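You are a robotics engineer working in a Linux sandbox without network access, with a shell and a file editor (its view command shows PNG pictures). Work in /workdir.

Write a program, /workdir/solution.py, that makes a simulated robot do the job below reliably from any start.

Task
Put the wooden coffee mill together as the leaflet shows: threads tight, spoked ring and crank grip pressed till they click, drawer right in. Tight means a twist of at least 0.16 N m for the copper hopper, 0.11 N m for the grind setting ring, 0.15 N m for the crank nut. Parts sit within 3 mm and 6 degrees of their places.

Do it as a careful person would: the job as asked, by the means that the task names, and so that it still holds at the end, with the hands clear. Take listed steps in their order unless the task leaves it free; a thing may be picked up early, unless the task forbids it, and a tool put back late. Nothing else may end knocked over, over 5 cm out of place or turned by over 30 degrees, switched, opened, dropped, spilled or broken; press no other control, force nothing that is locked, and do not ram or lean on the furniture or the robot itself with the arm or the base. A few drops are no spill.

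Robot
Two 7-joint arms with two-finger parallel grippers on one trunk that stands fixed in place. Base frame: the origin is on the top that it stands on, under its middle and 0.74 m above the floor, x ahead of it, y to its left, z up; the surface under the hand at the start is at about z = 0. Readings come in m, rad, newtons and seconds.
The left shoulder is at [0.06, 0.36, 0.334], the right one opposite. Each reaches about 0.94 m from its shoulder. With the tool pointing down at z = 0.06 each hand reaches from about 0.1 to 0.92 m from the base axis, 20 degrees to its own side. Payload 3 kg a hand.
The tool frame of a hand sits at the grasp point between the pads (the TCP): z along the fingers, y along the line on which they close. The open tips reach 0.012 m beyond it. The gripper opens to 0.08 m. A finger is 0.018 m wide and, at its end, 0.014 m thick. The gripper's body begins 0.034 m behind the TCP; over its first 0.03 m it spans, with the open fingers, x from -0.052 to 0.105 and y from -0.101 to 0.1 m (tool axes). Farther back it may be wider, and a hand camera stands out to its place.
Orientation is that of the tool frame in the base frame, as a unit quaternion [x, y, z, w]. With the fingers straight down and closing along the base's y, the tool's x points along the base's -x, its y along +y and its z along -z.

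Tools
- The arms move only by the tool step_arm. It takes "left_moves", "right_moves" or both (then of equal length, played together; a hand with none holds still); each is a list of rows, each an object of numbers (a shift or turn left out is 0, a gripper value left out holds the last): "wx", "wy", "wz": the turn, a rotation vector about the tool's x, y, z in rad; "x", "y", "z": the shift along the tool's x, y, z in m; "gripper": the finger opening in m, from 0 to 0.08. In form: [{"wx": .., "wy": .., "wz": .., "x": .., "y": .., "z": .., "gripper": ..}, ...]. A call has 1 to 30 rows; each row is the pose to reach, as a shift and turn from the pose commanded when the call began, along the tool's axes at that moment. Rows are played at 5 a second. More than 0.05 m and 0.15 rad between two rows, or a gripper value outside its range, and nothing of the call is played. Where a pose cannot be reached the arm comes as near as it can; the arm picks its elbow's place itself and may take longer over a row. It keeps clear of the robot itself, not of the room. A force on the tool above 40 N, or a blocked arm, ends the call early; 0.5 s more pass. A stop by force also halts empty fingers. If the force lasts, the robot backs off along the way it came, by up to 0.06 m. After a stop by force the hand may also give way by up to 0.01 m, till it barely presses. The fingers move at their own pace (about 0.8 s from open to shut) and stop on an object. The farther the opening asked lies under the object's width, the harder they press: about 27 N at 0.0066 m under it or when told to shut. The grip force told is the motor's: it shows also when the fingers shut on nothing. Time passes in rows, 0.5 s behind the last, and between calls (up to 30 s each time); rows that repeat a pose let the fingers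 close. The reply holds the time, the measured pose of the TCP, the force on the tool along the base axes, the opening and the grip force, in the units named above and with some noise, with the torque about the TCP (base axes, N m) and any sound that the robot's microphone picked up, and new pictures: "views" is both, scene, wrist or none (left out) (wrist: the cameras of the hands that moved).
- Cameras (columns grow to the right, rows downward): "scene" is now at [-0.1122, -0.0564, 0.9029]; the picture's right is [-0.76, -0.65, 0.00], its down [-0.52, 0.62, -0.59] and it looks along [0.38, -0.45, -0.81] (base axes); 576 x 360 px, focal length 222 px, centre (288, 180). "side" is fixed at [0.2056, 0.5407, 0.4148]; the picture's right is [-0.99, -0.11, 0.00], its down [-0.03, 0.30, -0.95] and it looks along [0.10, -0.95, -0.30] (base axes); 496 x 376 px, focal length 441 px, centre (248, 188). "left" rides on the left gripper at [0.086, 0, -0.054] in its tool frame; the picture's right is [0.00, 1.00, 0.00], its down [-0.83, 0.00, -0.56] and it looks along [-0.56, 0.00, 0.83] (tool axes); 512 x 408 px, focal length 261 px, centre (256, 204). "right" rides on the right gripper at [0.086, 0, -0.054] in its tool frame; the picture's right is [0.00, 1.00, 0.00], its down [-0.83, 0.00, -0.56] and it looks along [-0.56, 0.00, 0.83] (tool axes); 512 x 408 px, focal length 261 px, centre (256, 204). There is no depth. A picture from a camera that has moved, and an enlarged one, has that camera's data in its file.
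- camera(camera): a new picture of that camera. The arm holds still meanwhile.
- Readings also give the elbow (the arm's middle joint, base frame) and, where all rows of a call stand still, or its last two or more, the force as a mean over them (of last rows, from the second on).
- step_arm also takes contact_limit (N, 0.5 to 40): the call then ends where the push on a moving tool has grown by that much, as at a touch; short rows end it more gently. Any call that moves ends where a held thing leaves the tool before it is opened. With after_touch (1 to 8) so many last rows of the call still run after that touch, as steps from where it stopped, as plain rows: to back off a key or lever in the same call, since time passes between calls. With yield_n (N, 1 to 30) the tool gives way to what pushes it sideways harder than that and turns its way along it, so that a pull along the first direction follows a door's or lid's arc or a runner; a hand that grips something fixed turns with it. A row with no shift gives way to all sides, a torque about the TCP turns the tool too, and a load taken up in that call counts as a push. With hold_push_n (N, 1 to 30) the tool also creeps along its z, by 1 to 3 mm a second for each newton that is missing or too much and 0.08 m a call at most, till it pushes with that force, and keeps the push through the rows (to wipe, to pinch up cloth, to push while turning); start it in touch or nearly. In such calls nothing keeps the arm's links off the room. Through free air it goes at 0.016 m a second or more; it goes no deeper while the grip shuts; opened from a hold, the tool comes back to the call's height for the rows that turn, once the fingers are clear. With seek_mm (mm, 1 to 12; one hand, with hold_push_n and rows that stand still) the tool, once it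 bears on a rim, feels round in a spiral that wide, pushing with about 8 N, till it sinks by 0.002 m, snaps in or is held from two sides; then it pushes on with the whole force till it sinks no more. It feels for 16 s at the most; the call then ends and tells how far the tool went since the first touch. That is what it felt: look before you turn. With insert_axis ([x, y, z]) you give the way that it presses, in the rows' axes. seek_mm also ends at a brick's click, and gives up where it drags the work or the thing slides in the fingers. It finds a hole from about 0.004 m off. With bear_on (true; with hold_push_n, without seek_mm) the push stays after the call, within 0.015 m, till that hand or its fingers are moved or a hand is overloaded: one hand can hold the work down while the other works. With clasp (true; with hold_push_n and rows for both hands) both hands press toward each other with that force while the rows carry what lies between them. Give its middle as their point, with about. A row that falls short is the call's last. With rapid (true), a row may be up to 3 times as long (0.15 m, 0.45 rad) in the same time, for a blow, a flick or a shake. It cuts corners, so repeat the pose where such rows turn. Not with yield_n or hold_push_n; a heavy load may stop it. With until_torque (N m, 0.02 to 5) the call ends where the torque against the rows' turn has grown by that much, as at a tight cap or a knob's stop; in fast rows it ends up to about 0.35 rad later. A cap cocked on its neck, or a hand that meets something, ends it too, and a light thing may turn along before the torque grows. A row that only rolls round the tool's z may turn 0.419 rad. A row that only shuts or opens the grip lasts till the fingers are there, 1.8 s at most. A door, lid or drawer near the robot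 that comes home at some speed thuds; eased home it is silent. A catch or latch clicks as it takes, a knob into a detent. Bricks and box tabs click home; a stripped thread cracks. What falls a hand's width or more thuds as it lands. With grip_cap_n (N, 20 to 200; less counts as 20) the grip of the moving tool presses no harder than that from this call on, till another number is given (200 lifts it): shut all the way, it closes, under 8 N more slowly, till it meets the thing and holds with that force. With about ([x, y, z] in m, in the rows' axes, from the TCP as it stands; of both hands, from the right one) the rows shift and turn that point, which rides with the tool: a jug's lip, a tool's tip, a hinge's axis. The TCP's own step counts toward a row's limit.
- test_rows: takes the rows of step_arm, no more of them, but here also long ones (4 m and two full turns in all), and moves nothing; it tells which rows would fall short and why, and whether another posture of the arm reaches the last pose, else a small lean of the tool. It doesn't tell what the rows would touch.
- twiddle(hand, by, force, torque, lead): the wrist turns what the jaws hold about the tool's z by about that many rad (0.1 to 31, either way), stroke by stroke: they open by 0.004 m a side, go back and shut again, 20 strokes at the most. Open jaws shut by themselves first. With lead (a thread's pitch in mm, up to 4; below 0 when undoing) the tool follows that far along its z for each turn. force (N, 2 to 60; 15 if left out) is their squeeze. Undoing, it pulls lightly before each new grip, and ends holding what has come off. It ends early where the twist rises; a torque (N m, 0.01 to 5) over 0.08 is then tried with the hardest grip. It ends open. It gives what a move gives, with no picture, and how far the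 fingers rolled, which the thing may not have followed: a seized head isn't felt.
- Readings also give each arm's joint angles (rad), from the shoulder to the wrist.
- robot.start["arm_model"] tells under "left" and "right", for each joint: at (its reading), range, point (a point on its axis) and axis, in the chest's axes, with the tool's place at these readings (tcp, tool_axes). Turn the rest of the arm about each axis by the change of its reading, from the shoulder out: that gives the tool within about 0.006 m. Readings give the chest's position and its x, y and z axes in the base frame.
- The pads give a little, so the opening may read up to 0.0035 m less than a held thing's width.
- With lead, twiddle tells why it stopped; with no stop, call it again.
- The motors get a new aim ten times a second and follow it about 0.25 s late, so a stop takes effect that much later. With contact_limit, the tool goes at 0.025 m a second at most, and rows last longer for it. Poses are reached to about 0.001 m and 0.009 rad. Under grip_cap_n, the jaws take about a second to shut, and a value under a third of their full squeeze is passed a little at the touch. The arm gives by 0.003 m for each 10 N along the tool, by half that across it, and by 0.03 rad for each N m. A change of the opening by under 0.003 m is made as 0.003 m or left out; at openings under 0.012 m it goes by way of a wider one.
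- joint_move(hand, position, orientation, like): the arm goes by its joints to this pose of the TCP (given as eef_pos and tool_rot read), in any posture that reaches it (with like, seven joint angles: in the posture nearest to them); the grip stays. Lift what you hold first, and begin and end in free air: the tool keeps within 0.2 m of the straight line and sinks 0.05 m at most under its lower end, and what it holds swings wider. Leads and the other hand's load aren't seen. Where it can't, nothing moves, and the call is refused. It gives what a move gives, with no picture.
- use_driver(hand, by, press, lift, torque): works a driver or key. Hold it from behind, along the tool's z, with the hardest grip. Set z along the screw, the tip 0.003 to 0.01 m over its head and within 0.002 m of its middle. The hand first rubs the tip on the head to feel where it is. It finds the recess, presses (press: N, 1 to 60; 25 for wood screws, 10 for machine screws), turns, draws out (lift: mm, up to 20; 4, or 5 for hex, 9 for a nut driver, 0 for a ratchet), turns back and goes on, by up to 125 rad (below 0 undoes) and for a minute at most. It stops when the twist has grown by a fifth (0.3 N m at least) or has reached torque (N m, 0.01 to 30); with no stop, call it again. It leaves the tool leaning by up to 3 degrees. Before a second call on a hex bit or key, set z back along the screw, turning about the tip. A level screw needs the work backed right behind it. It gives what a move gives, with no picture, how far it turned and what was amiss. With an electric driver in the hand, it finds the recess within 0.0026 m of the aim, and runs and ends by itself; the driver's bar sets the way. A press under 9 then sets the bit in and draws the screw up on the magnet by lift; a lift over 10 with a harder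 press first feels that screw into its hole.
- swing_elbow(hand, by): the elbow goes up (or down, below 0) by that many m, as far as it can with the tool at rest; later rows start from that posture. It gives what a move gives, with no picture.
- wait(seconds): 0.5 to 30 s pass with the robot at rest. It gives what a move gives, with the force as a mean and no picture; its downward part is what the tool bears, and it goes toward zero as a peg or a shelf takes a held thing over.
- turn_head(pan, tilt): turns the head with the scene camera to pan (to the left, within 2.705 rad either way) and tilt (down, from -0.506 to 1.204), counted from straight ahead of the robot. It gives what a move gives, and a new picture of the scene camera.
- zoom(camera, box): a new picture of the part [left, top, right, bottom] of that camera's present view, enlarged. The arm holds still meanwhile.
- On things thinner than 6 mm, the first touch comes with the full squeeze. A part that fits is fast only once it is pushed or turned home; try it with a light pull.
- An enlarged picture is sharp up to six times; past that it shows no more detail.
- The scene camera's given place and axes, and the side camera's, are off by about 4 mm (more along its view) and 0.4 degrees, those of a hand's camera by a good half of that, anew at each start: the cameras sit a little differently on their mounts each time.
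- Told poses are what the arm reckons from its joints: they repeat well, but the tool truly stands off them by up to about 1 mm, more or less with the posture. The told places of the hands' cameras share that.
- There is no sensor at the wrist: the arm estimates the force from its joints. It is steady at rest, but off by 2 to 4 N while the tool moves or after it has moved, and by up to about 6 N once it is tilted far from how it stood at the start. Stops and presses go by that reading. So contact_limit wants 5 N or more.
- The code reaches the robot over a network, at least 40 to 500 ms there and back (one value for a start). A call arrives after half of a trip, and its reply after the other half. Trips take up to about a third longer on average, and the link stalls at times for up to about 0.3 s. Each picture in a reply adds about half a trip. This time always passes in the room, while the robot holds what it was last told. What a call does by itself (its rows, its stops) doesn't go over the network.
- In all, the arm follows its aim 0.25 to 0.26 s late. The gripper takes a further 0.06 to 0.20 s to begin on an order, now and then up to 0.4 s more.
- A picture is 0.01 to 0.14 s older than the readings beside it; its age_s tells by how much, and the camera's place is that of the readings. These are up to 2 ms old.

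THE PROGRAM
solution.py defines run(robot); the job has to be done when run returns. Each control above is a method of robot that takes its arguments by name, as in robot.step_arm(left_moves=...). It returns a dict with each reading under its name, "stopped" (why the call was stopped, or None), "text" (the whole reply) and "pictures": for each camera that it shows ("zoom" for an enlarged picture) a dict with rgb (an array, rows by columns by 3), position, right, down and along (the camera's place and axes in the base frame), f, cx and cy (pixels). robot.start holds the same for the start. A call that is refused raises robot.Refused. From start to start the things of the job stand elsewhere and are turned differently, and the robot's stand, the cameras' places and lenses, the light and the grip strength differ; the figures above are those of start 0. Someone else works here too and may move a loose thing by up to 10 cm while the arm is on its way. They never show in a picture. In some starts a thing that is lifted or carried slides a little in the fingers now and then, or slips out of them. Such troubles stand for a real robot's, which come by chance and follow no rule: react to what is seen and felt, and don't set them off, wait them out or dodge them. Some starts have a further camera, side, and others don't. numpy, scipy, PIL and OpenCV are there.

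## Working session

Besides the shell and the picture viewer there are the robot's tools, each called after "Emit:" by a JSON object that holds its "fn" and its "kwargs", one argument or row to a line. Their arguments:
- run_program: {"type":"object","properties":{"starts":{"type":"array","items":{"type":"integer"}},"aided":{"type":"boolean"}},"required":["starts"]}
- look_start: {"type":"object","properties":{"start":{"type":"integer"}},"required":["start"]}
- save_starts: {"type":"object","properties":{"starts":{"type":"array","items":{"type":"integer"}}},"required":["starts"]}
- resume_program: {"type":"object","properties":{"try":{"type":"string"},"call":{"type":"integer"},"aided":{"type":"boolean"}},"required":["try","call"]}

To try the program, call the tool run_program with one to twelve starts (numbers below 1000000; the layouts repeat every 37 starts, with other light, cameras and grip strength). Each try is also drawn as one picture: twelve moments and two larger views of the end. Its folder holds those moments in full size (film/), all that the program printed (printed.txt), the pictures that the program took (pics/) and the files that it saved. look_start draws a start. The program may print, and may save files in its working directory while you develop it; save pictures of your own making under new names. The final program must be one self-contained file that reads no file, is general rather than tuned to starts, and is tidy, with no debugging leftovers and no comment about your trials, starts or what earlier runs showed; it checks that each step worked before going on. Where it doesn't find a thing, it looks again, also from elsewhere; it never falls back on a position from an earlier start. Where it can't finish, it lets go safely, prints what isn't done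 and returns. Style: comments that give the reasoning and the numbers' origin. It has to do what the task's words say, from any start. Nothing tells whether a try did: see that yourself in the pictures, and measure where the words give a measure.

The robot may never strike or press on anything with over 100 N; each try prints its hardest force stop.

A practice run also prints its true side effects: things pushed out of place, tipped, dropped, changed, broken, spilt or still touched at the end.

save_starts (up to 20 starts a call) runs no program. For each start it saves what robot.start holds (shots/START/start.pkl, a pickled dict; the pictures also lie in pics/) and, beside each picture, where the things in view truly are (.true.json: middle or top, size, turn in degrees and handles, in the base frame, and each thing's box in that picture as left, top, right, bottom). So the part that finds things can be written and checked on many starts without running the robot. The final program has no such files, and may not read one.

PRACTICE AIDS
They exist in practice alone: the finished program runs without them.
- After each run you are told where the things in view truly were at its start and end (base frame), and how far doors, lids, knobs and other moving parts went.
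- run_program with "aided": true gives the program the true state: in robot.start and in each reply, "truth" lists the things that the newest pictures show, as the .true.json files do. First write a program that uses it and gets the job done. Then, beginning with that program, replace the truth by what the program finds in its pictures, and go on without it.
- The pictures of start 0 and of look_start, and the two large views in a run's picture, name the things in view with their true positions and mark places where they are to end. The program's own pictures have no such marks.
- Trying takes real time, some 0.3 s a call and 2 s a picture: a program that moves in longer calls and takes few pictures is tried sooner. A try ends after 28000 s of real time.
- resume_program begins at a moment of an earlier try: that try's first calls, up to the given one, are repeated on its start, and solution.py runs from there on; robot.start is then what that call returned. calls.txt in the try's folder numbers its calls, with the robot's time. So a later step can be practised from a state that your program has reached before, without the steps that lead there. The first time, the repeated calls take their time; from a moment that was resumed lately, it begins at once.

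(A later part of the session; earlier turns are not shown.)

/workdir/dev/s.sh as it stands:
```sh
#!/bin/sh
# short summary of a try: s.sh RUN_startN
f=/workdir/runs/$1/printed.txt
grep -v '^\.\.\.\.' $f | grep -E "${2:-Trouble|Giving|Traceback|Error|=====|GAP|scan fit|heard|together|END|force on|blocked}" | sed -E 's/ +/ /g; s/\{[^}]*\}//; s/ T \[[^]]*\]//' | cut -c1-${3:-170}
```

```bash
cd /workdir; cat dev/src/70_job.py
```

```text
# --------------------------------------------------------------------------------------
# The job, in the leaflet's order. Places are given on the mill.
# --------------------------------------------------------------------------------------
SEATS = {model: pose(np.array(place) * MM) for model, place in {
    DRAWER: (0, -20, 10), BURR: (0, 0, 70), SHAFT: (0, 0, 58), HOPPER: (0, 0, 70), SPOKED: (0, 0, 120),
    BUSH: (0, 0, 124.8), SETTING: (0, 0, 132), SPACER: (0, 0, 152), CRANK: (0, 0, 161),
    NUT: (0, 0, 171), GRIP: (72, 0, 171)}.items()}
# How far over its seat a part first meets something that guides it, and how far over it the
# part then comes to rest, on the start of its thread or on its catch (mm).
ENTRY = {BURR: 10, SHAFT: 12, HOPPER: 10, SPOKED: 5, BUSH: 47, SETTING: 8, SPACER: 20, CRANK: 22, NUT: 12, GRIP: 13}
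RESTS = {HOPPER: 4.5, SPOKED: 1.6, SETTING: 4.5, NUT: 5.5, GRIP: 2}
PITCH = {HOPPER: 1.5 * MM, SETTING: 1.5 * MM, NUT: 0.8 * MM}
SEATED = 2 * MM      # the task allows 3; a picture tells a gap to about 1
STROKE, LAST_TURN = 2.0, 0.25        # rad
# Offsets (mm) for the tries after each look: along the camera's view, which is less sure, and across it.
PECKS = [[(0, 0), (0, 0)], [(0, 0), (0.9, 0), (-0.9, 0)], [(0, 0), (0, 0.8), (0, -0.8), (1.7, 0), (-1.7, 0)],
         [(0, 0), (0.9, 0.8), (-0.9, -0.8), (0.9, -0.8), (-0.9, 0.8)], [(0, 0), (2.5, 0), (-2.5, 0)],
         [(0, 0), (0, 1.6), (0, -1.6)]]
ATTEMPTS = 7
DROOP = swung(np.eye(4), np.array([0.009, 0, 0]), (0, 7 * DEG, 0))    # the crank, till its nut is tight


class Job(Finder):
    def on_mill(self, x, y, z):
        return carry(self.cell.mill.frame, np.array([x, y, z]) * MM)

    def foot(self, arm):
        """Where the load's origin is on the mill."""
        return (inverse(self.cell.mill.frame) @ arm.tool @ arm.in_hand)[:3, 3]

    def note_fitted(self, thing, on_mill):
        self.cell.fitted[thing] = on_mill
        self.cell.set_mill(self.cell.mill.frame)

    def see_gap(self, thing, arm, axis, reach):
        """Looks how far a part on the mill still is from its seat, along an axis of the mill."""
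        cell, model = self.cell, thing.model
        seated = pose(np.where(axis, SEATS[model][:3, 3], cell.fitted[thing][:3, 3]), cell.fitted[thing][:3, :3])
        frame, direction = cell.mill.frame @ seated, cell.mill.frame[:3, :3] @ axis
        picture = cell.look(arm, carry(frame, model.middle), model.size + 0.02)
        cell.screen(picture, [thing], arm)
        start, _ = best_shift(picture, model, shifted(frame, 0.4 * reach * direction), [direction], 0.6 * reach, 0.4 * MM)
        seen, share = fit(picture, model, start, cell.mill.frame, np.r_[np.where(axis, MM, 0.3 * MM), 0, 0, 0], MM)
        if share < GOOD_FIT:
            raise Trouble(f"the {thing} is not seen in its place")
        gap = (seen - frame)[:3, 3] @ direction
        self.note_fitted(thing, shifted(seated, gap * np.array(axis) * (gap > SEATED)))
        return gap

    # ---- drawer ----
    def drawer_ways(self, grasp, mill=None):
        """Down in front of the opening, in till the fingers are near the mill, and up again."""
        mill = self.cell.mill.frame if mill is None else mill
        return [[mill @ pose(np.array(place) * MM) @ grasp
                 for place in ((0, -116, 90), (0, -116, 11.5), (0, -59, 11.5), (0, -59, 90))]]

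    def turn_mill(self):
        """Slides the mill round by its collar where it opens towards something that stays."""
        cell, mill, drawer = self.cell, self.cell.mill, self.cell.things[DRAWER]
        for _ in range(10):
            start, options = mill.frame, []

            def lane(frame):
                mill.frame = frame
                found = cheapest(self.best_way(arm, self.drawer_ways(hold.tool), hold.opening, drawer,
                                               inverse(hold.tool), True)
                                 for arm in cell.arms for hold in HOLDS[DRAWER] if hold.cost < 0.5)
                mill.frame = start
                return found

            if lane(start):
                return
            for yaw in np.array([25, -25, 45, -45, 65, -65, 90, -90]) * DEG:
                for shift in np.array([(0, 0, 0), (-20, 0, 0), (0, 20, 0), (0, -20, 0)]) * MM:
                    end = shifted(start @ upright(0, 0, 0, yaw), shift)
                    use = lane(end)
                    for arm, hold in itertools.product(cell.arms, HOLDS[MILL]) if use else []:
                        ways = [way_down(start @ hold.tool, LIFT) + way_down(end @ hold.tool, LIFT)[::-1]]
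                        way = self.best_way(arm, ways, hold.opening, mill, inverse(hold.tool), True)
                        if way:
                            way.cost += use.cost + 2 * abs(yaw)
                            way.hold, way.in_hand, way.end, way.use = hold, inverse(hold.tool), end, use
                            options.append(way)
                    if options:
                        break
                if options:
                    break
            way = cheapest(options)
            if way is None:
                break
            if way.in_way:
                self.move(way.in_way[0], [way.room, way.use.room])
                continue
            self.take(mill, way)
            way.arm.line(way.end @ way.hold.tool, 0.005)
            self.let_go(way.arm)
            way.arm.rise(LIFT)
            self.see_mill(way.arm)
        raise Trouble("there is no room in front of the mill for the drawer")

    def see_front(self, arms):
        return self.inspect(arms, yaw_of(self.cell.mill.frame) + np.array([90, 65, 115, 40, 140]) * DEG)

    def start_drawer(self, drawer):
        """Slides the drawer in as far as the fingers can go with it."""
        self.turn_mill()
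        grasp = self.prepare(drawer, HOLDS[DRAWER], self.drawer_ways, self.cell.arms)
        arm, back = grasp.arm, (0, DRAWER.high[1], 0)
        self.see_front([arm])       # now, since the drawer in the hand hides the mill
        self.take(drawer, grasp)
        self.bring(arm, self.drawer_ways)
        self.see_load(arm)
        arm.line(self.drawer_ways(inverse(arm.in_hand))[0][1], 0.015)
        arm.line(arm.putting(back, self.on_mill(0, -57, 11.5)))
        if self.feel(arm, arm.putting(back, self.on_mill(0, -2.5, 11.5))) > 5 * MM:
            arm.line(arm.putting(back, self.on_mill(0, -60, 11.5)), 0.01)
            raise Trouble("the drawer caught on its way in")
        self.let_go(arm)
        self.note_fitted(drawer, pose((0, -0.059, 0.010)))
        arm.rise(LIFT)

    def push_drawer(self, drawer):
        """Pushes the knob with shut fingers. The mill slides at 7 N, so this cannot force anything."""
        cell = self.cell

        def ways():
            # The pads' side is 9 mm from the TCP. At 38 mm the tips are level with the knob's middle.
            out = cell.fitted[drawer][1, 3] + DRAWER.low[1] - 0.02
            home = SEATS[DRAWER][1, 3] + DRAWER.low[1] - 0.009
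            return [[cell.mill.frame @ pose(place, hand_rot(side * np.pi / 2, -side * pitch * DEG))
                     for place in ((0, out, 0.11), (0, out, 0.038), (0, home + 2 * MM, 0.038))]
                    for side in (1, -1) for pitch in (0, 10, 20)]

        way = cheapest(self.best_way(arm, ways(), 0, drawer) for arm in cell.arms)
        if way:
            self.see_front([way.arm])
            way = self.best_way(way.arm, ways(), 0, drawer)
        if way is None:
            raise Trouble("no hand reaches the drawer's knob")
        arm = way.arm
        self.go(way)
        self.feel(arm, way.tools[1])
        self.feel(arm, way.tools[2], 0.012)
        arm.line(way.tools[1], 0.02)
        arm.back_off()
        self.note_fitted(drawer, SEATS[DRAWER])
        self.check_drawer(drawer)

    def check_drawer(self, drawer):
        arm, _ = self.see_front(self.cell.arms)
        if self.see_gap(drawer, arm, (0, -1, 0), 0.045) > SEATED:
            raise Trouble("the drawer is not right in")

    # ---- parts that go on from above ----
    def seats(self, model):
        """The poses on the mill that a part may take."""
        if model is CRANK:
            # Any side of the square will do for now that leaves the left free for the stopping hand.
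            seats = [upright(0, 0, 0, self.square + k * np.pi / 2) @ SEATS[CRANK] for k in range(4)]
            return [seat for seat in seats if (self.cell.mill.frame @ seat)[1, 0] < 0.3]
        seat = SEATS[model]
        if model is GRIP:
            seat = upright(0, 0, 0, yaw_of(self.cell.fitted[self.cell.things[CRANK]])) @ seat
        return [seat @ upright(0, 0, 0, spin) for spin in YAWS]

    def rise_for(self, model):
        """From how far above its seat a part comes down: from over all that is on the mill."""
        return max(other.frame[2, 3] + other.model.height for other in self.cell.fitted) + 0.012 - SEATS[model][2, 3]

    def work_on(self, model, rise):
        """The ways down to a part's seat; the hopper needs room for a stroke there, too."""
        twist = STROKE if model is HOPPER else 0

        def work(grasp):
            places = [self.cell.mill.frame @ seat for seat in self.seats(model)]
            return [way_down(place @ grasp, rise) + [place @ upright(0, 0, 0, -twist) @ grasp] for place in places]
        return work

    @staticmethod
    def holds_on(model):
        """twiddle needs the tool along the thread, and only the pads' grooves keep burr and grip upright."""
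        return [hold for hold in HOLDS[model] if hold.lean < (1 if model in (BURR, SETTING, NUT, GRIP) else 56) * DEG]

    def arms_for(self, model):
        """Only the left hand has room to lie level at the crank, so the right one turns the nut."""
        return [self.cell.right] if model is NUT else self.cell.arms

    def see_guide(self, arm):
        """How far the shaft's tip or the crank's pin, which takes the load, is from where the mill puts it."""
        cell = self.cell
        if SEATS[arm.load.model][2, 3] < SEATS[BUSH][2, 3]:
            return np.zeros(3)
        guide, tip = (CRANK, (CRANK_LENGTH, 0, 0.015)) if arm.load.model is GRIP else (SHAFT, (0, 0, 0.113))
        guide = cell.things[guide]
        picture = cell.look(arm, carry(guide.frame, tip), 0.035)
        cell.screen(picture, [guide], arm)
        start, _ = best_shift(picture, guide.model, guide.frame, np.eye(3)[:2], 3 * MM, 0.3 * MM)
        frame, share = fit(picture, guide.model, guide.frame, np.eye(4), [MM, MM, 0, 0, 0, 0], 0.6 * MM, start)
        return (frame - guide.frame)[:3, 3] * (share > GOOD_FIT)

    def lower_on(self, thing):
        """Fetches a part and lowers it till it rests; the hand still holds it then."""
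        cell, model = self.cell, thing.model
        rise = self.rise_for(model)
        work = self.work_on(model, rise)
        grasp = self.prepare(thing, self.holds_on(model), work, self.arms_for(model))
        self.take(thing, grasp)
        arm = grasp.arm
        way = self.bring(arm, work)
        planned = inverse(cell.mill.frame) @ way.tools[1] @ arm.in_hand
        rest, taken = SEATS[model][2, 3] + RESTS.get(model, 0) * MM, arm.in_hand
        for offsets, askew in zip(PECKS, np.array([0, 0, 10, -10, 20, -20]) * DEG * (model is CRANK)):
            self.see_load(arm)
            # Heights are known better from the grasp than from the picture, unless the part has slid.
            if abs((arm.tool @ (arm.in_hand - taken))[2, 3]) > 1.5 * MM:
                taken = arm.in_hand
            self.see_mill(arm)
            on_mill = planned @ upright(0, 0, 0, askew)
            seat = shifted(cell.mill.frame @ on_mill, self.see_guide(arm))
            above = shifted(seat @ inverse(arm.in_hand), rise * UP)
            if tilt_of(inverse(above) @ way.tools[0]) > 4 * DEG and not self.best_way(
                    arm, [way_down(seat @ inverse(arm.in_hand), rise)], arm.hold.opening, thing, arm.in_hand):
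                raise Trouble(f"the {thing} has swung round in the fingers")
            arm.line(shifted(above, -5 * MM * UP))
            sideways, stuck = unit(arm.tool[:3, 1] * (1, 1, 0)), None
            # If it lands on a rim, it is lifted a little and tried a millimetre or two aside.
            for forward, aside in np.array(offsets) * MM:
                offset = forward * np.cross(sideways, UP) + aside * sideways
                if stuck and SEATS[BUSH][2, 3] < rest and stuck < rest + (ENTRY[model] - 2) * MM:
                    # It is on the shaft by now, where 5 N from the side lever the spoked ring out.
                    offset = unit(offset) * 0.6 * MM
                aim = np.r_[seat[:2, 3], rest - 3 * MM] + offset
                if stuck:
                    arm.line(arm.putting((0, 0, 0), np.r_[aim[:2], stuck + 2.5 * MM]))
                self.feel(arm, arm.putting((0, 0, 0), aim), 0.1 if stuck else (ENTRY[model] + 7) * MM)
                stuck = (arm.tool @ arm.in_hand)[2, 3]
                if (arm.tool @ taken)[2, 3] < rest + (2 if model in (SPOKED, SETTING) else 3) * MM:
                    self.note_fitted(thing, on_mill @ DROOP if model is CRANK else on_mill)
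                    return arm
            arm.line(above, 0.01)
        raise Trouble(f"the {thing} does not go down to its place")

    def leave(self, arm):
        self.let_go(arm)
        self.cell.set_mill(self.cell.mill.frame)
        arm.rise(0.07, 0.02)

    def take_on_mill(self, thing, twist):
        """Takes hold of a part that is on the mill already, with room to screw it on by an angle."""
        cell, model = self.cell, thing.model

        def ways(hold):
            tools = [thing.frame @ upright(0, 0, 0, spin) @ hold.tool for spin in YAWS]
            return [way_down(tool, 0.06) + [swung(tool, thing.middle, -twist * UP)] for tool in tools]

        for hold in self.holds_on(model):
            way = cheapest(self.best_way(arm, ways(hold), hold.opening, thing) for arm in self.arms_for(model))
            if way:
                arm, on_mill = way.arm, inverse(cell.mill.frame) @ way.tools[1]
                self.go(way)
                self.see_mill(arm)
                self.close_on(thing, arm, hold, cell.mill.frame @ on_mill)
                return arm
        raise Trouble(f"no hand reaches the {thing} on the mill")

    # ---- threads and catches ----
    def screw_by_strokes(self, arm):
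        """Screws the hopper down with the leaning hand, which twiddle cannot do.

        The torque reading drifts as the arm moves, so a stop counts only if the next try
        ends at once, too."""
        axis, first = self.on_mill(0, 0, 100), arm.command

        def at(angle, before):
            sunk = min(PITCH[HOPPER] * (before + angle) / (2 * np.pi), RESTS[HOPPER] * MM)
            return shifted(swung(first, axis, -angle * UP), -sunk * UP)

        for done in np.arange(0, 5 * 2 * np.pi, STROKE):
            # The controller lets the elbow creep from stroke to stroke.
            way, good = arm.follow(arm.joints, [at(a, done) for a in np.linspace(0, STROKE, 41)])
            if not good[0] or arm.link_gap(way, self.cell.blocks(), arm.other.joints, arm.width).min() < 5 * MM:
                raise Trouble("the arm has no room for another stroke")
            angle, last_stop = 0.0, -np.inf
            while angle < STROKE - 0.05:
                step = 0.02 if angle - last_stop < 0.15 else 0.1
                angles = np.arange(angle + step, STROKE + step / 2, step)[:20]
                stopped = arm.play([at(a, done) for a in angles], until_torque=0.3)["stopped"]
                angle = -rotvec_of(arm.tool[:3, :3] @ first[:3, :3].T)[2] if stopped else angles[-1]
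                if stopped and angle - last_stop < 0.1:
                    return
                last_stop = angle if stopped else last_stop
            arm.fingers(arm.hold.opening)
            arm.play([at(a, done + STROKE - a) for a in np.linspace(STROKE, 0, 21)[1:]])
            arm.fingers(0)
        raise Trouble("the hopper does not get tight")

    def twiddle(self, arm, torque):
        """Runs a thread down. A call ends after a minute, and a stop counts only if the next try ends at once."""
        model, rolled = arm.load.model, 0.0
        while rolled < (RESTS[model] * MM / PITCH[model] + 3) * 2 * np.pi:
            reply = self.cell.call("twiddle", hand=arm.side, by=31, force=15, torque=torque, lead=PITCH[model] / MM)
            arm.expect(arm.tool, True)
            rolled += max(reply["fingers rolled"], 2)
            if reply["stopped"] and reply["fingers rolled"] < 1.5:
                break
        # The torque reading is off by as much as the thread needs. A last turn with the hardest grip
        # does not go by it: the pads slip on the nut at 0.3 N m, the spoked ring in the hopper at 0.2.
        arm.fingers(arm.hold.opening)
        arm.line(arm.command @ upright(0, 0, 0, -LAST_TURN))
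        arm.fingers(0, grip_cap_n=200)
        arm.play(between(arm.command, arm.command @ upright(0, 0, 0, LAST_TURN), 1, 0.03))

    def screw_on(self, thing):
        cell, model = self.cell, thing.model
        arm = self.take_on_mill(thing, STROKE * (model is HOPPER)) if thing in cell.fitted else self.lower_on(thing)
        if model is HOPPER:
            self.screw_by_strokes(arm)
        elif model is SETTING:
            self.twiddle(arm, 0.2)
        else:
            self.stop_crank(arm)
            self.twiddle(arm, 0.25)
            arm.other.back_off()
            arm.other.park()
        self.leave(arm)
        if model is NUT:
            self.see_crank(True)
        arm, _ = self.inspect([arm])
        if self.see_gap(thing, arm, (0, 0, 1), 0.008) > SEATED:
            raise Trouble(f"the {thing} is not screwed right down")

    def clicked(self):
        return bool(re.search("snap|click", " ".join(self.cell.sounds)))

    def press(self, arm):
        """Pushes straight down, two millimetres at a time, till the catch is heard."""
        self.cell.sounds.clear()
        for _ in range(20):      # a stretched arm gives by nearly 1 mm for each newton
            stopped = arm.play([shifted(arm.command, -0.5 * MM * k * UP) for k in range(1, 5)])["stopped"]
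            if self.clicked():
                return
            if stopped or arm.reading("wrist_force")[2] > 36:
                break
        raise Trouble("no click was heard")

    def press_ring(self):
        """Presses the spoked ring home with the finger tips, on its hub or on what sits on that."""
        cell = self.cell
        top, opening = next((cell.things[model], opening) for model, opening in
                            ((SETTING, 0.031), (BUSH, 0.012), (SPOKED, 0.015)) if cell.things[model] in cell.fitted)

        def ways():
            tips = carry(top.frame, (0, 0, top.model.height + FINGER_TIP + 5 * MM))
            return [way_down(pose(tips, hand_rot(yaw)), 0.06) for yaw in YAWS]

        way = cheapest(self.best_way(arm, ways(), opening, top) for arm in cell.arms)
        if way is None:
            raise Trouble("no hand gets above the spoked ring")
        arm = way.arm
        self.go(way)
        arm.fingers(OPEN)
        self.see_mill(arm)
        arm.fingers(opening)
        tool = pose(ways()[0][1][:3, 3], way.tools[1][:3, :3])
        arm.line(shifted(tool, 0.045 * UP))
        try:
            self.feel(arm, shifted(tool, -7 * MM * UP), 0.012)
            self.press(arm)
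        finally:
            arm.rise(0.06, 0.02)

    def snap_ring_in(self, ring):
        if ring in self.cell.fitted:
            self.press_ring()
        else:
            arm = self.lower_on(ring)
            self.press(arm)
            self.leave(arm)

    def close_catches(self):
        """Presses home again what was heard to spring open; the sound does not tell which catch it was."""
        cell = self.cell
        with contextlib.suppress(Trouble):
            if cell.open_catches:
                self.press_ring()
        if cell.open_catches and cell.things[GRIP] in cell.fitted:
            self.press_grip(cell.things[GRIP])
        if cell.open_catches:
            raise Trouble("a catch has sprung open")

    # ---- crank ----
    def see_square(self):
        """Looks how the shaft's square stands; the shaft turns freely and has been brushed."""
        cell = self.cell
        arm, _ = self.inspect(cell.arms)
        frame = cell.things[SHAFT].frame @ upright(0, 0, 0, -yaw_of(cell.fitted[cell.things[SHAFT]]))
        picture = cell.look(arm, carry(frame, SQUARE.middle), 0.03)
        cell.screen(picture, [], arm)
        frame, _ = best_turn(picture, SQUARE, frame, frame[:3, 3], np.arange(-45, 45, 3) * DEG, 1.5 * MM, 0.2 * MM)
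        self.square = yaw_of(inverse(cell.mill.frame) @ frame)
        return picture, frame

    def see_crank(self, level):
        """Looks which way the crank points, level or drooping; gives the angle from the leaflet's direction."""
        cell, crank, grip = self.cell, self.cell.things[CRANK], self.cell.things[GRIP]
        self.note_fitted(crank, upright(0, 0, 0, yaw_of(cell.fitted[crank])) @ SEATS[CRANK] @ (np.eye(4) if level else DROOP))
        arm, _ = self.inspect(cell.arms)
        turning = [thing for thing in (crank, grip) if thing in cell.fitted]
        picture = cell.look(arm, self.on_mill(0, 0, 170), 0.18)
        cell.screen(picture, turning, arm)
        model = joined("crank", [(thing.model, inverse(crank.frame) @ thing.frame) for thing in turning])
        axis = self.on_mill(0, 0, 166)
        frame, _ = best_turn(picture, model, crank.frame, axis, np.arange(0, 360, 2.5) * DEG, 0, 2 * MM)
        frame, share = fit(picture, model, frame, pose(axis), [0.5 * MM] * 3 + [1 * DEG, 1 * DEG, 3 * DEG])
        if share < GOOD_FIT:
            raise Trouble("the crank is not seen on the shaft")
        change = upright(0, 0, 0, yaw_of(frame) - yaw_of(crank.frame))
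        for thing in turning:
            self.note_fitted(thing, change @ cell.fitted[thing])
        return yaw_of(cell.fitted[crank])

    def stop_crank(self, arm):
        """Holds the other hand's shut fingers into the crank's circle, level, under the turning hand.

        Without that, shaft and crank go round with the nut."""
        cell, helper = self.cell, arm.other
        crank = cell.things[CRANK].frame[:3, 0]
        ways = []
        for heading, pitch in itertools.product(YAWS, np.array([-90, -100, -80, 90, 100]) * DEG):
            rot = hand_rot(heading, pitch)
            inward = unit(rot[:, 2] * (1, 1, 0))
            if -inward @ crank < np.cos(30 * DEG):
                tool = pose(self.on_mill(0, 0, 163) - CRANK_LENGTH * inward, rot)
                ways.append([shifted(tool, -0.06 * inward), tool])
        sweep = norm(HAND_BALLS[:, :2]) + HAND_BALLS[:, 3]
        cell.fixtures.append(round_block(pose(arm.tool[:3, 3]), sweep.max(), (0.027, 0.15)))
        try:
            way = self.best_way(helper, ways, 0, other_joints=arm.joints)
            if way is None:
                raise Trouble("the other hand does not reach the crank")
            helper.fingers(0)
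            helper.travel(way.posture)
            helper.way_in = way.tools
            self.feel(helper, way.tools[1])
        finally:
            cell.fixtures.pop()

    def aim_crank(self, grip):
        """Turns the crank by its tight nut till it points as in the leaflet."""
        cell = self.cell
        for _ in range(4):
            angle = self.see_crank(True)
            if abs(angle) < 1.2 * DEG:
                return
            arm = self.take_on_mill(cell.things[NUT], angle)
            arm.line(arm.command @ upright(0, 0, 0, angle))
            for thing in (cell.things[CRANK], grip):
                cell.fitted[thing] = upright(0, 0, 0, -angle) @ cell.fitted[thing]
            self.leave(arm)
        raise Trouble("the crank does not point as in the leaflet")

    def press_grip(self, grip):
        """Squeezes grip and crank between the fingers of a level hand.

        A push from above on the crank's end would lever the spoked ring out of its catch."""
        cell, crank = self.cell, self.cell.things[CRANK]
        top = GRIP.height + (CRANK.solids[0].half[2] * 2 + RESTS[GRIP] * MM / 2)
        opening = top + 0.018

        def way_in(rot):
            tool = pose(carry(crank.frame, (CRANK_LENGTH, 0, top / 2)), rot) @ pose((0, 0, -0.003))
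            return [tool @ pose((0, 0, -0.06)), tool]

        rots = [turn(2, yaw_of(crank.frame) + swing * DEG) @ turn(1, -np.pi / 2) @ turn(2, side * np.pi / 2)
                for swing in range(-80, 81, 20) for side in (1, -1)]
        way = cheapest(self.best_way(arm, [way_in(rot) for rot in rots], opening, grip) for arm in cell.arms)
        if way is None:
            raise Trouble("no hand lies level at the crank grip")
        arm = way.arm
        self.go(way)
        self.see_mill(arm)
        tool = way_in(way.tools[1][:3, :3])[1]
        if self.feel(arm, tool) < 2 * MM:
            cell.sounds.clear()
            arm.fingers(0, grip_cap_n=24)
            arm.fingers(opening, grip_cap_n=200)
        arm.line(way.tools[0], 0.015)
        if not self.clicked():
            raise Trouble("the crank grip did not click")

    # ---- the whole job ----
    def put_on(self, thing):
        if thing.model is CRANK:
            self.see_square()
        if thing not in self.cell.fitted:
            self.leave(self.lower_on(thing))

    def steps(self, model):
        """What has to be done with a part. Each step can be taken up again after trouble."""
        if model in PITCH:
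            return [self.screw_on]
        return {DRAWER: [self.start_drawer, self.push_drawer], SPOKED: [self.snap_ring_in],
                GRIP: [self.put_on, self.press_grip]}.get(model, [self.put_on])

    def free_hands(self):
        """Lets go of everything where it is safe, and draws the hands back."""
        for arm in sorted(self.cell.arms, key=lambda arm: arm.load is not None):
            if arm.load in self.cell.fitted:
                self.leave(arm)
            elif arm.load:
                self.put_back(arm)
            arm.back_off()

    def persist(self, step, *arguments):
        """Does a step. After trouble it frees the hands, looks round and tries again."""
        for attempt in range(ATTEMPTS):
            try:
                if attempt:
                    self.free_hands()
                if attempt and step != self.survey:
                    (self.search_table if attempt % 2 else self.survey_again)()
                return step(*arguments)
            except (Trouble, self.cell.robot.Refused) as trouble:
                if attempt == ATTEMPTS - 1:
                    raise Trouble(trouble) from trouble
                print(f"Trouble: {trouble}. Trying again.")

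    def run(self):
        cell, to_do = self.cell, list(SEATS)
        try:
            self.persist(self.survey)
            while to_do:
                for step in self.steps(to_do[0]):
                    self.persist(step, cell.things[to_do[0]])
                    self.persist(self.close_catches)
                to_do.pop(0)
            self.persist(self.aim_crank, cell.things[GRIP])
            self.persist(self.close_catches)
            print("The coffee mill is put together.")
        except Trouble as trouble:
            print(f"Giving up: {trouble}.", "Not done: " + (", ".join(model.name for model in to_do) or "the last checks"))
        for last in (self.free_hands, cell.left.park, cell.right.park):
            with contextlib.suppress(Trouble, cell.robot.Refused):
                last()


def run(robot):
    Job(Cell(robot)).run()
```

```bash
cd /workdir; cat dev/src/60_handling.py dev/src/50_cell.py
```

```text
# --------------------------------------------------------------------------------------
# Taking parts and setting them down.
# --------------------------------------------------------------------------------------
TOUCH = 7.0                 # N; the force reading is off by up to 4 N on the move


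class Hands(Planner):
    # ---- moving ----
    def go(self, way):
        """Brings an arm to the beginning of a way, with the other arm parked."""
        way.arm.other.park()
        if way.arm.load is None and abs(way.arm.width - way.opening) > 3 * MM:
            way.arm.fingers(way.opening)
        way.arm.travel(way.posture)
        way.arm.way_in = way.tools[:2]

    def feel(self, arm, goal, slow=0.0, limit=TOUCH):
        """Goes straight to a pose, ending at a touch; gives how far it stayed short.

        A stop comes a quarter of a second late, so the last stretch is done in short rows.
        The force reading can stop the hand in free air, so a stop counts only if the next
        try gets no farther."""
        short = np.inf
        for _ in range(5):
            far, start, tools = norm((goal - arm.command)[:3, 3]), arm.command, []
            if far > slow + 2 * MM and short == np.inf:
                start = pose(goal[:3, 3] + (start - goal)[:3, 3] * slow / far, goal[:3, :3])
                tools = between(arm.command, start, 0.01, 0.05)
            tools += between(start, goal, 0.8 * MM, 0.05)
            stopped = any(arm.play(tools[k:k + MAX_ROWS], contact_limit=limit)["stopped"]
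                          for k in range(0, len(tools), MAX_ROWS))
            before, short = short, norm((goal - arm.tool)[:3, 3])
            if not stopped or before - short < 0.7 * MM:
                break
        return short

    # ---- looking ----
    def face(self, point, distance, arms, headings=YAWS):
        """Takes a hand camera to where it looks down at a point along one of the headings.

        Gives the arm, or None if none gets there."""
        options = []
        for arm in arms:
            ahead = carry(self.cell.mount[arm], (0, 0, distance))
            ways = [[pose(point, hand_rot(heading, pitch * DEG)) @ pose(-ahead)]
                    for heading in headings for pitch in (0, 15)]
            options.append(self.best_way(arm, ways, OPEN))
        way = cheapest(options)
        if way:
            self.go(way)
            return way.arm

    def locate(self, thing, arm, reach=0.015):
        """Places a part anew from where the hand is."""
        cell = self.cell
        picture = cell.look(arm, thing.middle, thing.model.size + 2 * reach)
        cell.screen(picture, [thing], arm)
        turns = 40 * DEG if thing.lies else 0 if thing.model.round else 12 * DEG
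        frame, share = cell.search(picture, thing.model, thing.frame, reach, turns)
        if share < GOOD_FIT:
            for lost in [thing] + [cell.things[HOLDER]] * (thing.model is SHAFT and not thing.lies):
                lost.lose(lost.middle)
            raise Trouble(f"the {thing} is not where it was")
        frame[2, 3] = thing.frame[2, 3]
        thing.frame = frame

    def see_load(self, arm):
        """Looks how the part truly sits in the fingers; it may have slid on the pads or swung between them."""
        cell, model = self.cell, arm.load.model
        picture = cell.look(arm, carry(arm.tool @ arm.in_hand, model.middle), model.size + 0.016)
        tool = picture.tool
        frame = tool @ arm.in_hand
        askew = 3 * DEG if model is GRIP else 0.7 * DEG       # flat pads do not set a ball straight
        spread = np.array([0.6 * MM, 0.3 * MM, 0.8 * MM, askew, 2 * DEG, askew])
        seen, share = fit(picture, model, frame, tool, spread, 1.5 * MM)
        expected, needed = len(picture.outline(model, frame)[0]), share + 0.08
        # One picture says little about the distance, so only what weight can do is tried: a slide
        # straight down or up, and a swing between the pads. It has to fit clearly better.
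        tries = [best_shift(picture, model, swung(frame, tool[:3, 3], swing * tool[:3, 1]), [UP], 8 * MM, 0.5 * MM)
                 for swing in np.arange(-24, 25, 3) * DEG]
        for start, _ in sorted(tries, key=lambda found: -found[1])[:3]:
            other, other_share = fit(picture, model, start, tool, 1.5 * spread, 1.2 * MM)
            other_share *= min(len(picture.outline(model, other)[0]) / max(expected, 1), 1)
            if other_share > needed:
                seen, share, needed = other, other_share, other_share
        if share < GOOD_FIT:
            raise Trouble(f"the {arm.load} does not sit in the fingers as it was taken")
        arm.in_hand = inverse(tool) @ seen

    def see_mill(self, arm):
        """Places the mill anew as this arm's camera sees it; each arm's told place is off by up to 1 mm."""
        cell, model = self.cell, self.cell.assembly()
        frame = upright(*cell.mill.frame[:2, 3], 0, yaw_of(cell.mill.frame))
        picture = cell.look(arm, carry(frame, model.middle), 0.19)
        cell.screen(picture, cell.fitted, arm)
        frame, share = cell.search(picture, model, frame, 0.02, 6 * DEG)
        if share < GOOD_FIT:
            raise Trouble("the mill is not where it was")
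        cell.set_mill(frame)
        return picture

    def inspect(self, arms, headings=YAWS):
        """Looks at the mill from where a camera has all of it in view; gives the arm and the picture."""
        top = max(thing.frame[2, 3] + thing.model.height for thing in self.cell.fitted)
        arm = self.face(carry(self.cell.mill.frame, (0, 0, top - 0.03)), 0.21, arms, headings)
        if arm is None:
            raise Trouble("no camera gets a view of the mill")
        return arm, self.see_mill(arm)

    # ---- taking and leaving ----
    def close_on(self, thing, arm, hold, tool):
        """Comes down to a part and shuts the fingers on it."""
        opening = arm.width
        arm.line(arm.short_of(tool, 0.045))
        if self.feel(arm, tool) > 2 * MM:
            raise Trouble(f"the hand met something on its way to the {thing}")
        arm.fingers(0)
        if not -4 * MM < arm.width - hold.width < 2 * MM:
            arm.fingers(opening)
            if thing in self.cell.loose():
                thing.lose(thing.middle)
            raise Trouble(f"the fingers did not close on the {thing}")
        arm.load, arm.in_hand, arm.hold = thing, inverse(arm.tool) @ thing.frame, hold
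        # The fingers push the part to their middle.
        arm.in_hand[1, 3] = inverse(hold.tool)[1, 3]

    def take(self, thing, grasp):
        arm = grasp.arm
        self.go(grasp)
        self.locate(thing, arm)
        pinch = carry(thing.frame, inverse(grasp.in_hand)[:3, 3])
        frame = swung(thing.frame, pinch, grasp.skew * UP)
        tool = frame @ inverse(grasp.in_hand)
        room = swept(along([arm.command, tool], 0.015, 0.1), arm.hand_balls(grasp.opening))
        if min(self.cell.gaps(room, self.cell.standing([thing])).values()) < -MM:
            raise Trouble(f"the {thing} stands too near to something for the hand as it is")
        arm.grasp, thing.frame = grasp, frame
        self.close_on(thing, arm, grasp.hold, tool)

    def bring(self, arm, work):
        """Lifts the load and carries it to the beginning of the best way that does the work."""
        arm.line(arm.short_of(arm.command, LIFT), 0.015)
        way = self.best_way(arm, work(inverse(arm.in_hand)), arm.hold.opening, arm.load, arm.in_hand)
        if way is None:
            raise Trouble(f"no way to bring the {arm.load}")
        self.go(way)
        return way

    def let_go(self, arm):
        arm.load.frame, arm.load = arm.tool @ arm.in_hand, None
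        arm.fingers(arm.hold.opening)

    def set_down(self, way):
        """Lowers the load along a way till it rests on the table, and leaves it there."""
        arm, thing = way.arm, way.arm.load
        spot = way.tools[-1] @ arm.in_hand
        with contextlib.suppress(Trouble):      # it is looked at again once it is down
            self.see_load(arm)
        tool = spot @ inverse(arm.in_hand)
        arm.line(shifted(tool, 0.025 * UP))
        self.feel(arm, shifted(tool, -1 * MM * UP), 0.008)
        self.let_go(arm)
        thing.frame = spot
        arm.rise(LIFT)
        self.locate(thing, arm)

    def put_back(self, arm):
        """Returns the load to where it came from; how it then stands has to be seen anew."""
        thing = arm.load
        arm.back_off()
        self.go(arm.grasp)
        down = arm.putting((0, 0, 0), thing.frame[:3, 3])
        arm.line(arm.short_of(down, 0.05))
        self.feel(arm, down, 0.02)
        self.let_go(arm)
        thing.lose(thing.middle)

    def move(self, thing, keep_clear, suits=lambda frame: True, depth=2):
        """Puts a part elsewhere on the table; tells whether there was a way."""
        grasp = self.plan_move(thing, keep_clear, suits, depth > 0)
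        if grasp and grasp.in_way:
            return (self.move(grasp.in_way[0], keep_clear + [grasp.room, grasp.use.room], depth=depth - 1)
                    and self.move(thing, keep_clear, suits, depth))
        if grasp:
            self.take(thing, grasp)
            self.set_down(self.bring(grasp.arm, grasp.work))
        return grasp is not None

    def prepare(self, thing, options, work, arms):
        """Moves parts about till a hand can take this one and do its work; gives that grasp."""
        for _ in range(10):
            grasp, uses = self.plan(thing, options, work, arms)
            if not uses:
                break

            def suits(frame):
                pairs = [(use.arm, use.hold) for use in uses[:2]]
                if tilt_of(frame) > 0.5:
                    # Laid down again, it has to point so that a leaning hand can stand it up.
                    pairs = [(arm, hold) for arm in self.cell.arms for hold in HOLDS[thing.model]
                             if grasp is None and hold.rights]
                trials = (self.best_grasp(arm, thing, frame, hold, False) for arm, hold in pairs)
                return any(trial and trial.cost - trial.hold.cost < 3.5 for trial in trials)

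            # Where no good hold for the work is to be had as the part stands, it is set down anew.
            if grasp is None or grasp.use.cost > uses[0].cost + STAGING_COST:
                if thing in self.cell.loose() and self.move(thing, [uses[0].room], suits):
                    continue
            if grasp is None:
                break
            in_way = grasp.in_way + grasp.use.in_way
            if not in_way:
                return grasp
            if not self.move(in_way[0], [grasp.room, grasp.use.room]):
                break
        raise Trouble(f"no hand can take the {thing} to its place")


# --------------------------------------------------------------------------------------
# The cell: the robot, its hand cameras, and what is known of the room.
# --------------------------------------------------------------------------------------
# What a finger hides, with y counted from its pad's face: the pad and the knuckle.
FINGER_SCREENS = [Brick((-9, 9), (-0.3, 15), (-6.2, 11.2)), Brick((-11, 11), (7, 28), (-40, -6))]
# Four sharp edges of the black pad on the open finger at +y and at -y, measured in enlarged pictures.
PAD_EDGES = np.array([[(8.4, 49.25, -3), (8.4, 49.25, 8.5)], [(8.4, 43, 9.86), (8.4, 48, 9.86)],
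                      [(6, 47.85, -5.6), (-7, 47.85, -5.6)], [(-8.3, 42, -5.6), (-8.3, 47, -5.6)]])
PADS = [Model("pad", [Wire(PAD_EDGES * (1, side, 1))], round_=False) for side in (1, -1)]
# A hand camera is off by a good half of 4 mm (more along its view) and 0.4 degrees.
CAMERA_SPREAD = [2.5 * MM, 2.5 * MM, 5 * MM] + [0.25 * DEG] * 3
ARM_ERROR = 0.5 * MM        # the tool stands off its told place by up to 1 mm
GOOD_FIT = 0.55             # share of an outline that has to lie on edges; right fits give 0.7 up


def told_camera(shot):
    u, _, v = np.linalg.svd(np.c_[shot["right"], shot["down"], shot["along"]])
    return pose(shot["position"], u @ v)


class Cell:
    def __init__(self, robot):
        self.robot, self.reply = robot, robot.start
        self.arms = self.left, self.right = Arm(self, "left"), Arm(self, "right")
        self.things = {model: Thing(model) for model in (
            MILL, HOLDER, DRAWER, BURR, SHAFT, HOPPER, SPOKED, BUSH, SETTING, SPACER, CRANK, NUT, GRIP)}
        self.mill = self.things[MILL]
        self.fitted = {self.mill: np.eye(4)}      # what is on the mill, with its pose there
        self.lens = {arm: robot.start["pictures"][arm.side] for arm in self.arms}
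        self.mount = {arm: inverse(arm.tool) @ told_camera(self.lens[arm]) for arm in self.arms}
        self.head_error = np.zeros(3)
        self.fixtures = []
        self.tape = self.wall = self.front = None     # y of the tape and the side wall, x of the front wall
        self.settled = True       # whether the last readings were taken at rest
        self.sounds = []
        self.open_catches = 0     # how many were heard to spring open and have not clicked since

    def call(self, name, **arguments):
        reply = getattr(self.robot, name)(**arguments)
        if "left_eef_pos" in reply:
            self.reply, self.settled = reply, name == "wait"
        heard = " ".join(re.findall(r"heard: (.*)", reply["text"]))
        self.sounds.append(heard)
        for sound in re.findall("pop|snap|click", heard):
            self.open_catches = max(self.open_catches + (1 if sound == "pop" else -1), 0)
        return reply

    @property
    def floor(self):
        """The height that a travelling hand keeps: over the hopper, and over whatever is not found yet."""
        return max([0.06] + [thing.model.height + 0.01 for thing in self.things.values() if thing.frame is None])

    def standing(self, without=()):
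        """The things whose place is known and which are in no hand."""
        return [thing for thing in self.things.values() if thing.frame is not None
                and thing not in without and all(thing is not arm.load for arm in self.arms)]

    def loose(self):
        """The parts that may be put elsewhere; the shaft stands only in its holder."""
        return [thing for thing in self.standing(self.fitted)
                if thing.model is not HOLDER and (thing.model is not SHAFT or thing.lies)]

    def blocks(self):
        return Blocks([box_block(np.eye(4), (-1, 2), (-2, 2), (-1, 0))] + self.fixtures
                      + [block for thing in self.standing() for block in thing.blocks])

    def gaps(self, balls, things):
        """Room between balls (x, y, z, radius) and each of these things, and the fixtures (None)."""
        owned = [(None, block) for block in self.fixtures] + [(t, block) for t in things for block in t.blocks]
        apart = (Blocks([block for _, block in owned]).distances(balls[:, :3]) - balls[:, 3:]).min(0)
        gaps = {}
        for (owner, _), gap in zip(owned, apart):
            gaps[owner] = min(gap, gaps.get(owner, np.inf))
        return gaps

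    def set_mill(self, frame):
        for thing, on_mill in self.fitted.items():
            thing.frame = frame @ on_mill

    def assembly(self):
        return joined("mill", [(thing.model, on_mill) for thing, on_mill in self.fitted.items()])

    # ---- hand cameras ----
    def look(self, arm, point, size):
        """An enlarged picture from a hand camera that spans size round a point.

        The camera's told place does not keep to the hand as that rolls, so it is reckoned from the tool's."""
        if not self.settled:
            self.call("wait", seconds=0.5)
        tool = arm.tool
        whole = Picture(self.lens[arm], tool @ self.mount[arm])
        half = whole.size / 2 * np.clip(size / whole.pixel_size(point) / whole.size[1], 1 / 6, 1)
        middle = np.clip(whole.project(point), half, whole.size - half)
        box = np.r_[middle - half, middle + half].round().astype(int).tolist()
        shot = self.call("zoom", camera=arm.side, box=box)["pictures"]["zoom"]
        fingers = [(solid, tool @ upright(0, 0, 0, side) @ pose((0, arm.width / 2, 0)))
                   for solid in FINGER_SCREENS for side in (0, np.pi)]
        return Picture(shot, whole.camera, fingers, tool)

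    def screen(self, picture, subjects, arm):
        """Lets the other things hide what lies behind them in a picture."""
        others = [(thing.model, thing.frame) for thing in self.standing(subjects)]
        if arm.load is not None and arm.load not in subjects:
            others.append((arm.load.model, picture.tool @ arm.in_hand))
        picture.screens = picture.fingers + [
            (solid, frame) for model, frame in others for solid in model.solids
            if picture.shows(picture.project(carry(frame, model.skin))).any()]

    def calibrate(self, arm):
        """Finds how the camera truly sits on the hand, from the pads of the open fingers.

        That makes it exact where it counts: at the fingers and just beyond them."""
        arm.fingers(OPEN)
        sightings, seen = [], []
        for pad in PADS:
            picture = self.look(arm, carry(arm.tool, pad.middle), 0.042)
            picture.screens = []
            sightings.append((picture, pad))
            seen.append(best_shift(picture, pad, picture.tool, picture.camera[:3, :2].T, 10 * MM, 0.5 * MM)[0])

        def place(numbers):
            back = inverse(nudged(np.eye(4), np.eye(4), numbers))
            return [picture.camera @ back @ inverse(picture.camera) @ picture.tool for picture, _ in sightings]

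        def misses(scaled):
            pixels = [picture.project(carry(frame, pad.skin[::9])) - picture.project(carry(found, pad.skin[::9]))
                      for (picture, pad), frame, found in zip(sightings, place(scaled * CAMERA_SPREAD), seen)]
            return np.r_[np.vstack(pixels).ravel() / 3, scaled]

        # The first guess comes from the two pads singly, the last from all their edges together.
        guess = least_squares(misses, np.zeros(6)).x * CAMERA_SPREAD
        numbers, share = adjust(sightings, place, CAMERA_SPREAD, (1.5 * MM, 0.8 * MM, 0.4 * MM), guess)
        if share < GOOD_FIT:
            raise Trouble(f"the {arm.side} camera does not show the fingers as it should")
        self.mount[arm] = self.mount[arm] @ nudged(np.eye(4), np.eye(4), numbers)
        return share

    def search(self, picture, model, frame, reach, yaw_reach):
        """Finds a part that stands up to reach off on the table, and is turned by up to yaw_reach."""
        middle = carry(frame, model.middle)
        step = np.clip(reach / 12, 0.8 * MM, 2.5 * MM)
        turns = int(yaw_reach * model.size / 2 / (1.5 * step))
        yaws = np.arange(-turns, turns + 1) * yaw_reach / max(turns, 1)
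        frame = best_turn(picture, model, frame, middle, yaws, reach, step)[0]
        return fit(picture, model, frame, pose(carry(frame, model.middle)),
                   [3 * MM, 3 * MM, ARM_ERROR, 0, 0, min(yaw_reach, 0.1)], max(1.5 * step, 1.5 * MM))
```

```bash
cd /workdir; sh dev/s.sh 042_start20 | cut -c1-200; echo; sh dev/s.sh 042_start30 | cut -c1-200
```

```text
[0] ===== survey t 0 real 0
[15] scan fit003 None body 0.90 holde 0.90 drawe 0.36 shaft 0.88 hoppe 0.90 ring 0.79 crank 0.81 burr 0.74 ring 0.88 grip 0.84 t84 nut 0.93 bush 0.83 space 0.80 | missing
[31] scan fit005 left drawe 0.00 grip 0.84 t84 bush 0.00 | missing ['drawer', 'bronze bush'] 5s
[38] scan fit006 right drawe 0.00 bush 0.90 | missing ['drawer'] 7s
[44] scan fit007 left drawe 0.78 | missing [] 2s
[56] ===== start_drawer drawer t 131 real 911
Trouble: the copper hopper is not where it was. Trying again.
[107] scan fit018 left hoppe 0.66 | missing [] 15s
[127] ===== push_drawer drawer t 335 real 1188
[142] GAP drawer 0.4
[142] ===== put_on ring burr t 375 real 1237
[187] ===== put_on burr shaft t 513 real 1438
[209] ===== screw_on copper hopper t 564 real 1505
[279] GAP copper hopper -0.9
[279] ===== snap_ring_in spoked ring t 762 real 1786
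[299] step_arm r  [ 405.5 -216.1 146.9] F [-6.6, 1.5, 20.3] w 21.3 | heard: snap
[301] ===== put_on bronze bush t 810 real 1844
[323] ===== screw_on grind setting ring t 862 real 1906
[354] GAP grind setting ring -0.5
[354] ===== put_on crank spacer t 1019 real 2083
[374] ===== put_on crank t 1064 real 2131
[420] ===== screw_on crank nut t 1161 real 2258
[466] GAP crank nut 0.0
[466] ===== put_on crank grip t 1450 real 2725
Trouble: the hand met something on its way to the crank grip. Trying again.
Trouble: the hand met something on its way to the crank grip. Trying again.
[506] scan fit076 None holde 0.95 grip 0.85 t84 | missing ['crank grip'] 5s
[510] scan fit077 right grip 0.85 t84 | missing [] 3s
Trouble: the hand met something on its way to the crank grip. Trying again.
Trouble: the hand met something on its way to the crank grip. Trying again.
[549] scan fit081 None holde 0.95 grip 0.84 t84 | missing ['crank grip'] 3s
[553] scan fit082 right grip 0.84 t84 | missing [] 4s
Trouble: the hand met something on its way to the crank grip. Trying again.
Trouble: the hand met something on its way to the crank grip. Trying again.
[589] scan fit086 None holde 0.95 grip 0.84 t84 | missing ['crank grip'] 3s
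[593] scan fit087 right grip 0.84 t84 | missing [] 3s
Giving up: the hand met something on its way to the crank grip. Not done: crank grip
[610] END real 3003

[0] ===== survey t 0 real 0
[14] scan fit003 None body 0.86 holde 0.90 drawe 0.78 shaft 0.93 hoppe 0.91 ring 0.85 crank 0.51 burr 0.76 ring 0.86 grip 0.78 t84 nut 0.92 bush 0.83 space 0.77 | missing
[30] scan fit005 right crank 0.82 grip 0.00 bush 0.00 | missing ['crank grip', 'bronze bush'] 17s
[34] scan fit006 right grip 0.81 t84 bush 0.00 | missing ['bronze bush'] 34s
[40] scan fit007 right bush 0.87 | missing [] 8s
[57] ===== start_drawer drawer t 188 real 897
[160] ===== push_drawer drawer t 503 real 1324
[179] GAP drawer 0.4
[179] ===== put_on ring burr t 551 real 1378
[202] ===== put_on burr shaft t 607 real 1446
[224] ===== screw_on copper hopper t 655 real 1508
Trouble: the copper hopper slipped out of the fingers. Trying again.
[241] scan fit035 right hoppe 0.84 | missing [] 7s
[307] GAP copper hopper -0.5
[307] ===== snap_ring_in spoked ring t 905 real 1855
[331] step_arm r  [418.9 -96.7 148.3] F [-0.5, 0.8, 0.3] w 21.5 | stopped in row 4 (right hand): the force on the tool passed its limit at 43 N (the readings are from aft
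Trouble: no click was heard. Trying again.
[350] step_arm l  [418.6 -97.8 151.8] F [-7.4, 6.8, 25.3] w 15.1 | heard: snap
[351] ===== put_on bronze bush t 1001 real 1968
[375] ===== screw_on grind setting ring t 1060 real 2030
[408] GAP grind setting ring -0.3
[408] ===== put_on crank spacer t 1215 real 2207
[430] ===== put_on crank t 1268 real 2253
[456] ===== screw_on crank nut t 1331 real 2321
[484] twiddle r  [415.6 -96.4 186.9] F [-0.2, 0.0, 0.3] w 24.1 | heard: pop / fingers rolled: 0.768 / strokes: 3 / stopped: it has come off its thread and is still held
[501] GAP crank nut -0.1
[501] ===== close_catches t 1617 real 2778
[519] step_arm r  [417.2 -94.9 164.1] F [-1.9, -0.5, 4.8] w 31.3 | stopped in row 4 (right hand): the force on the tool passed its limit at 44 N (the readings are from af
Trouble: a catch has sprung open. Trying again.
[537] step_arm r  [417.6 -95. 163.6] F [-2.4, 0.3, 4.0] w 31.3 | stopped in row 4 (right hand): the force on the tool passed its limit at 43 N (the readings are from afte
Trouble: a catch has sprung open. Trying again.
[553] scan fit076 None holde 0.96 grip 0.82 t84 | missing ['crank grip'] 4s
[558] scan fit077 left grip 0.80 t84 | missing [] 4s
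[574] step_arm r  [417.8 -94.5 163.8] F [-1.5, -0.4, 2.8] w 31.6 | stopped in row 4 (right hand): the force on the tool passed its limit at 42 N (the readings are from af
Trouble: a catch has sprung open. Trying again.
[593] step_arm r  [417. -95.2 163.9] F [-3.0, -0.3, 4.9] w 31.9 | stopped in row 4 (right hand): the force on the tool passed its limit at 41 N (the readings are from aft
Trouble: a catch has sprung open. Trying again.
[609] scan fit081 None holde 0.96 grip 0.81 t84 | missing ['crank grip'] 4s
[613] scan fit082 left grip 0.80 t84 | missing [] 3s
[630] step_arm l  [418.6 -99.3 164. ] F [0.5, 1.9, 3.7] w 31.3 | stopped in row 4 (left hand): the force on the tool passed its limit at 41 N (the readings are from after
Trouble: a catch has sprung open. Trying again.
Trouble: a catch has sprung open. Trying again.
[665] scan fit086 None holde 0.96 grip 0.81 t84 | missing ['crank grip'] 7s
[670] scan fit087 left grip 0.80 t84 | missing [] 3s
[686] step_arm r  [418.1 -95.1 163.7] F [-1.8, -0.3, 2.7] w 31.0 | stopped in row 4 (right hand): the force on the tool passed its limit at 43 N (the readings are from af
Giving up: a catch has sprung open. Not done: crank nut, crank grip
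[692] END real 3289
```

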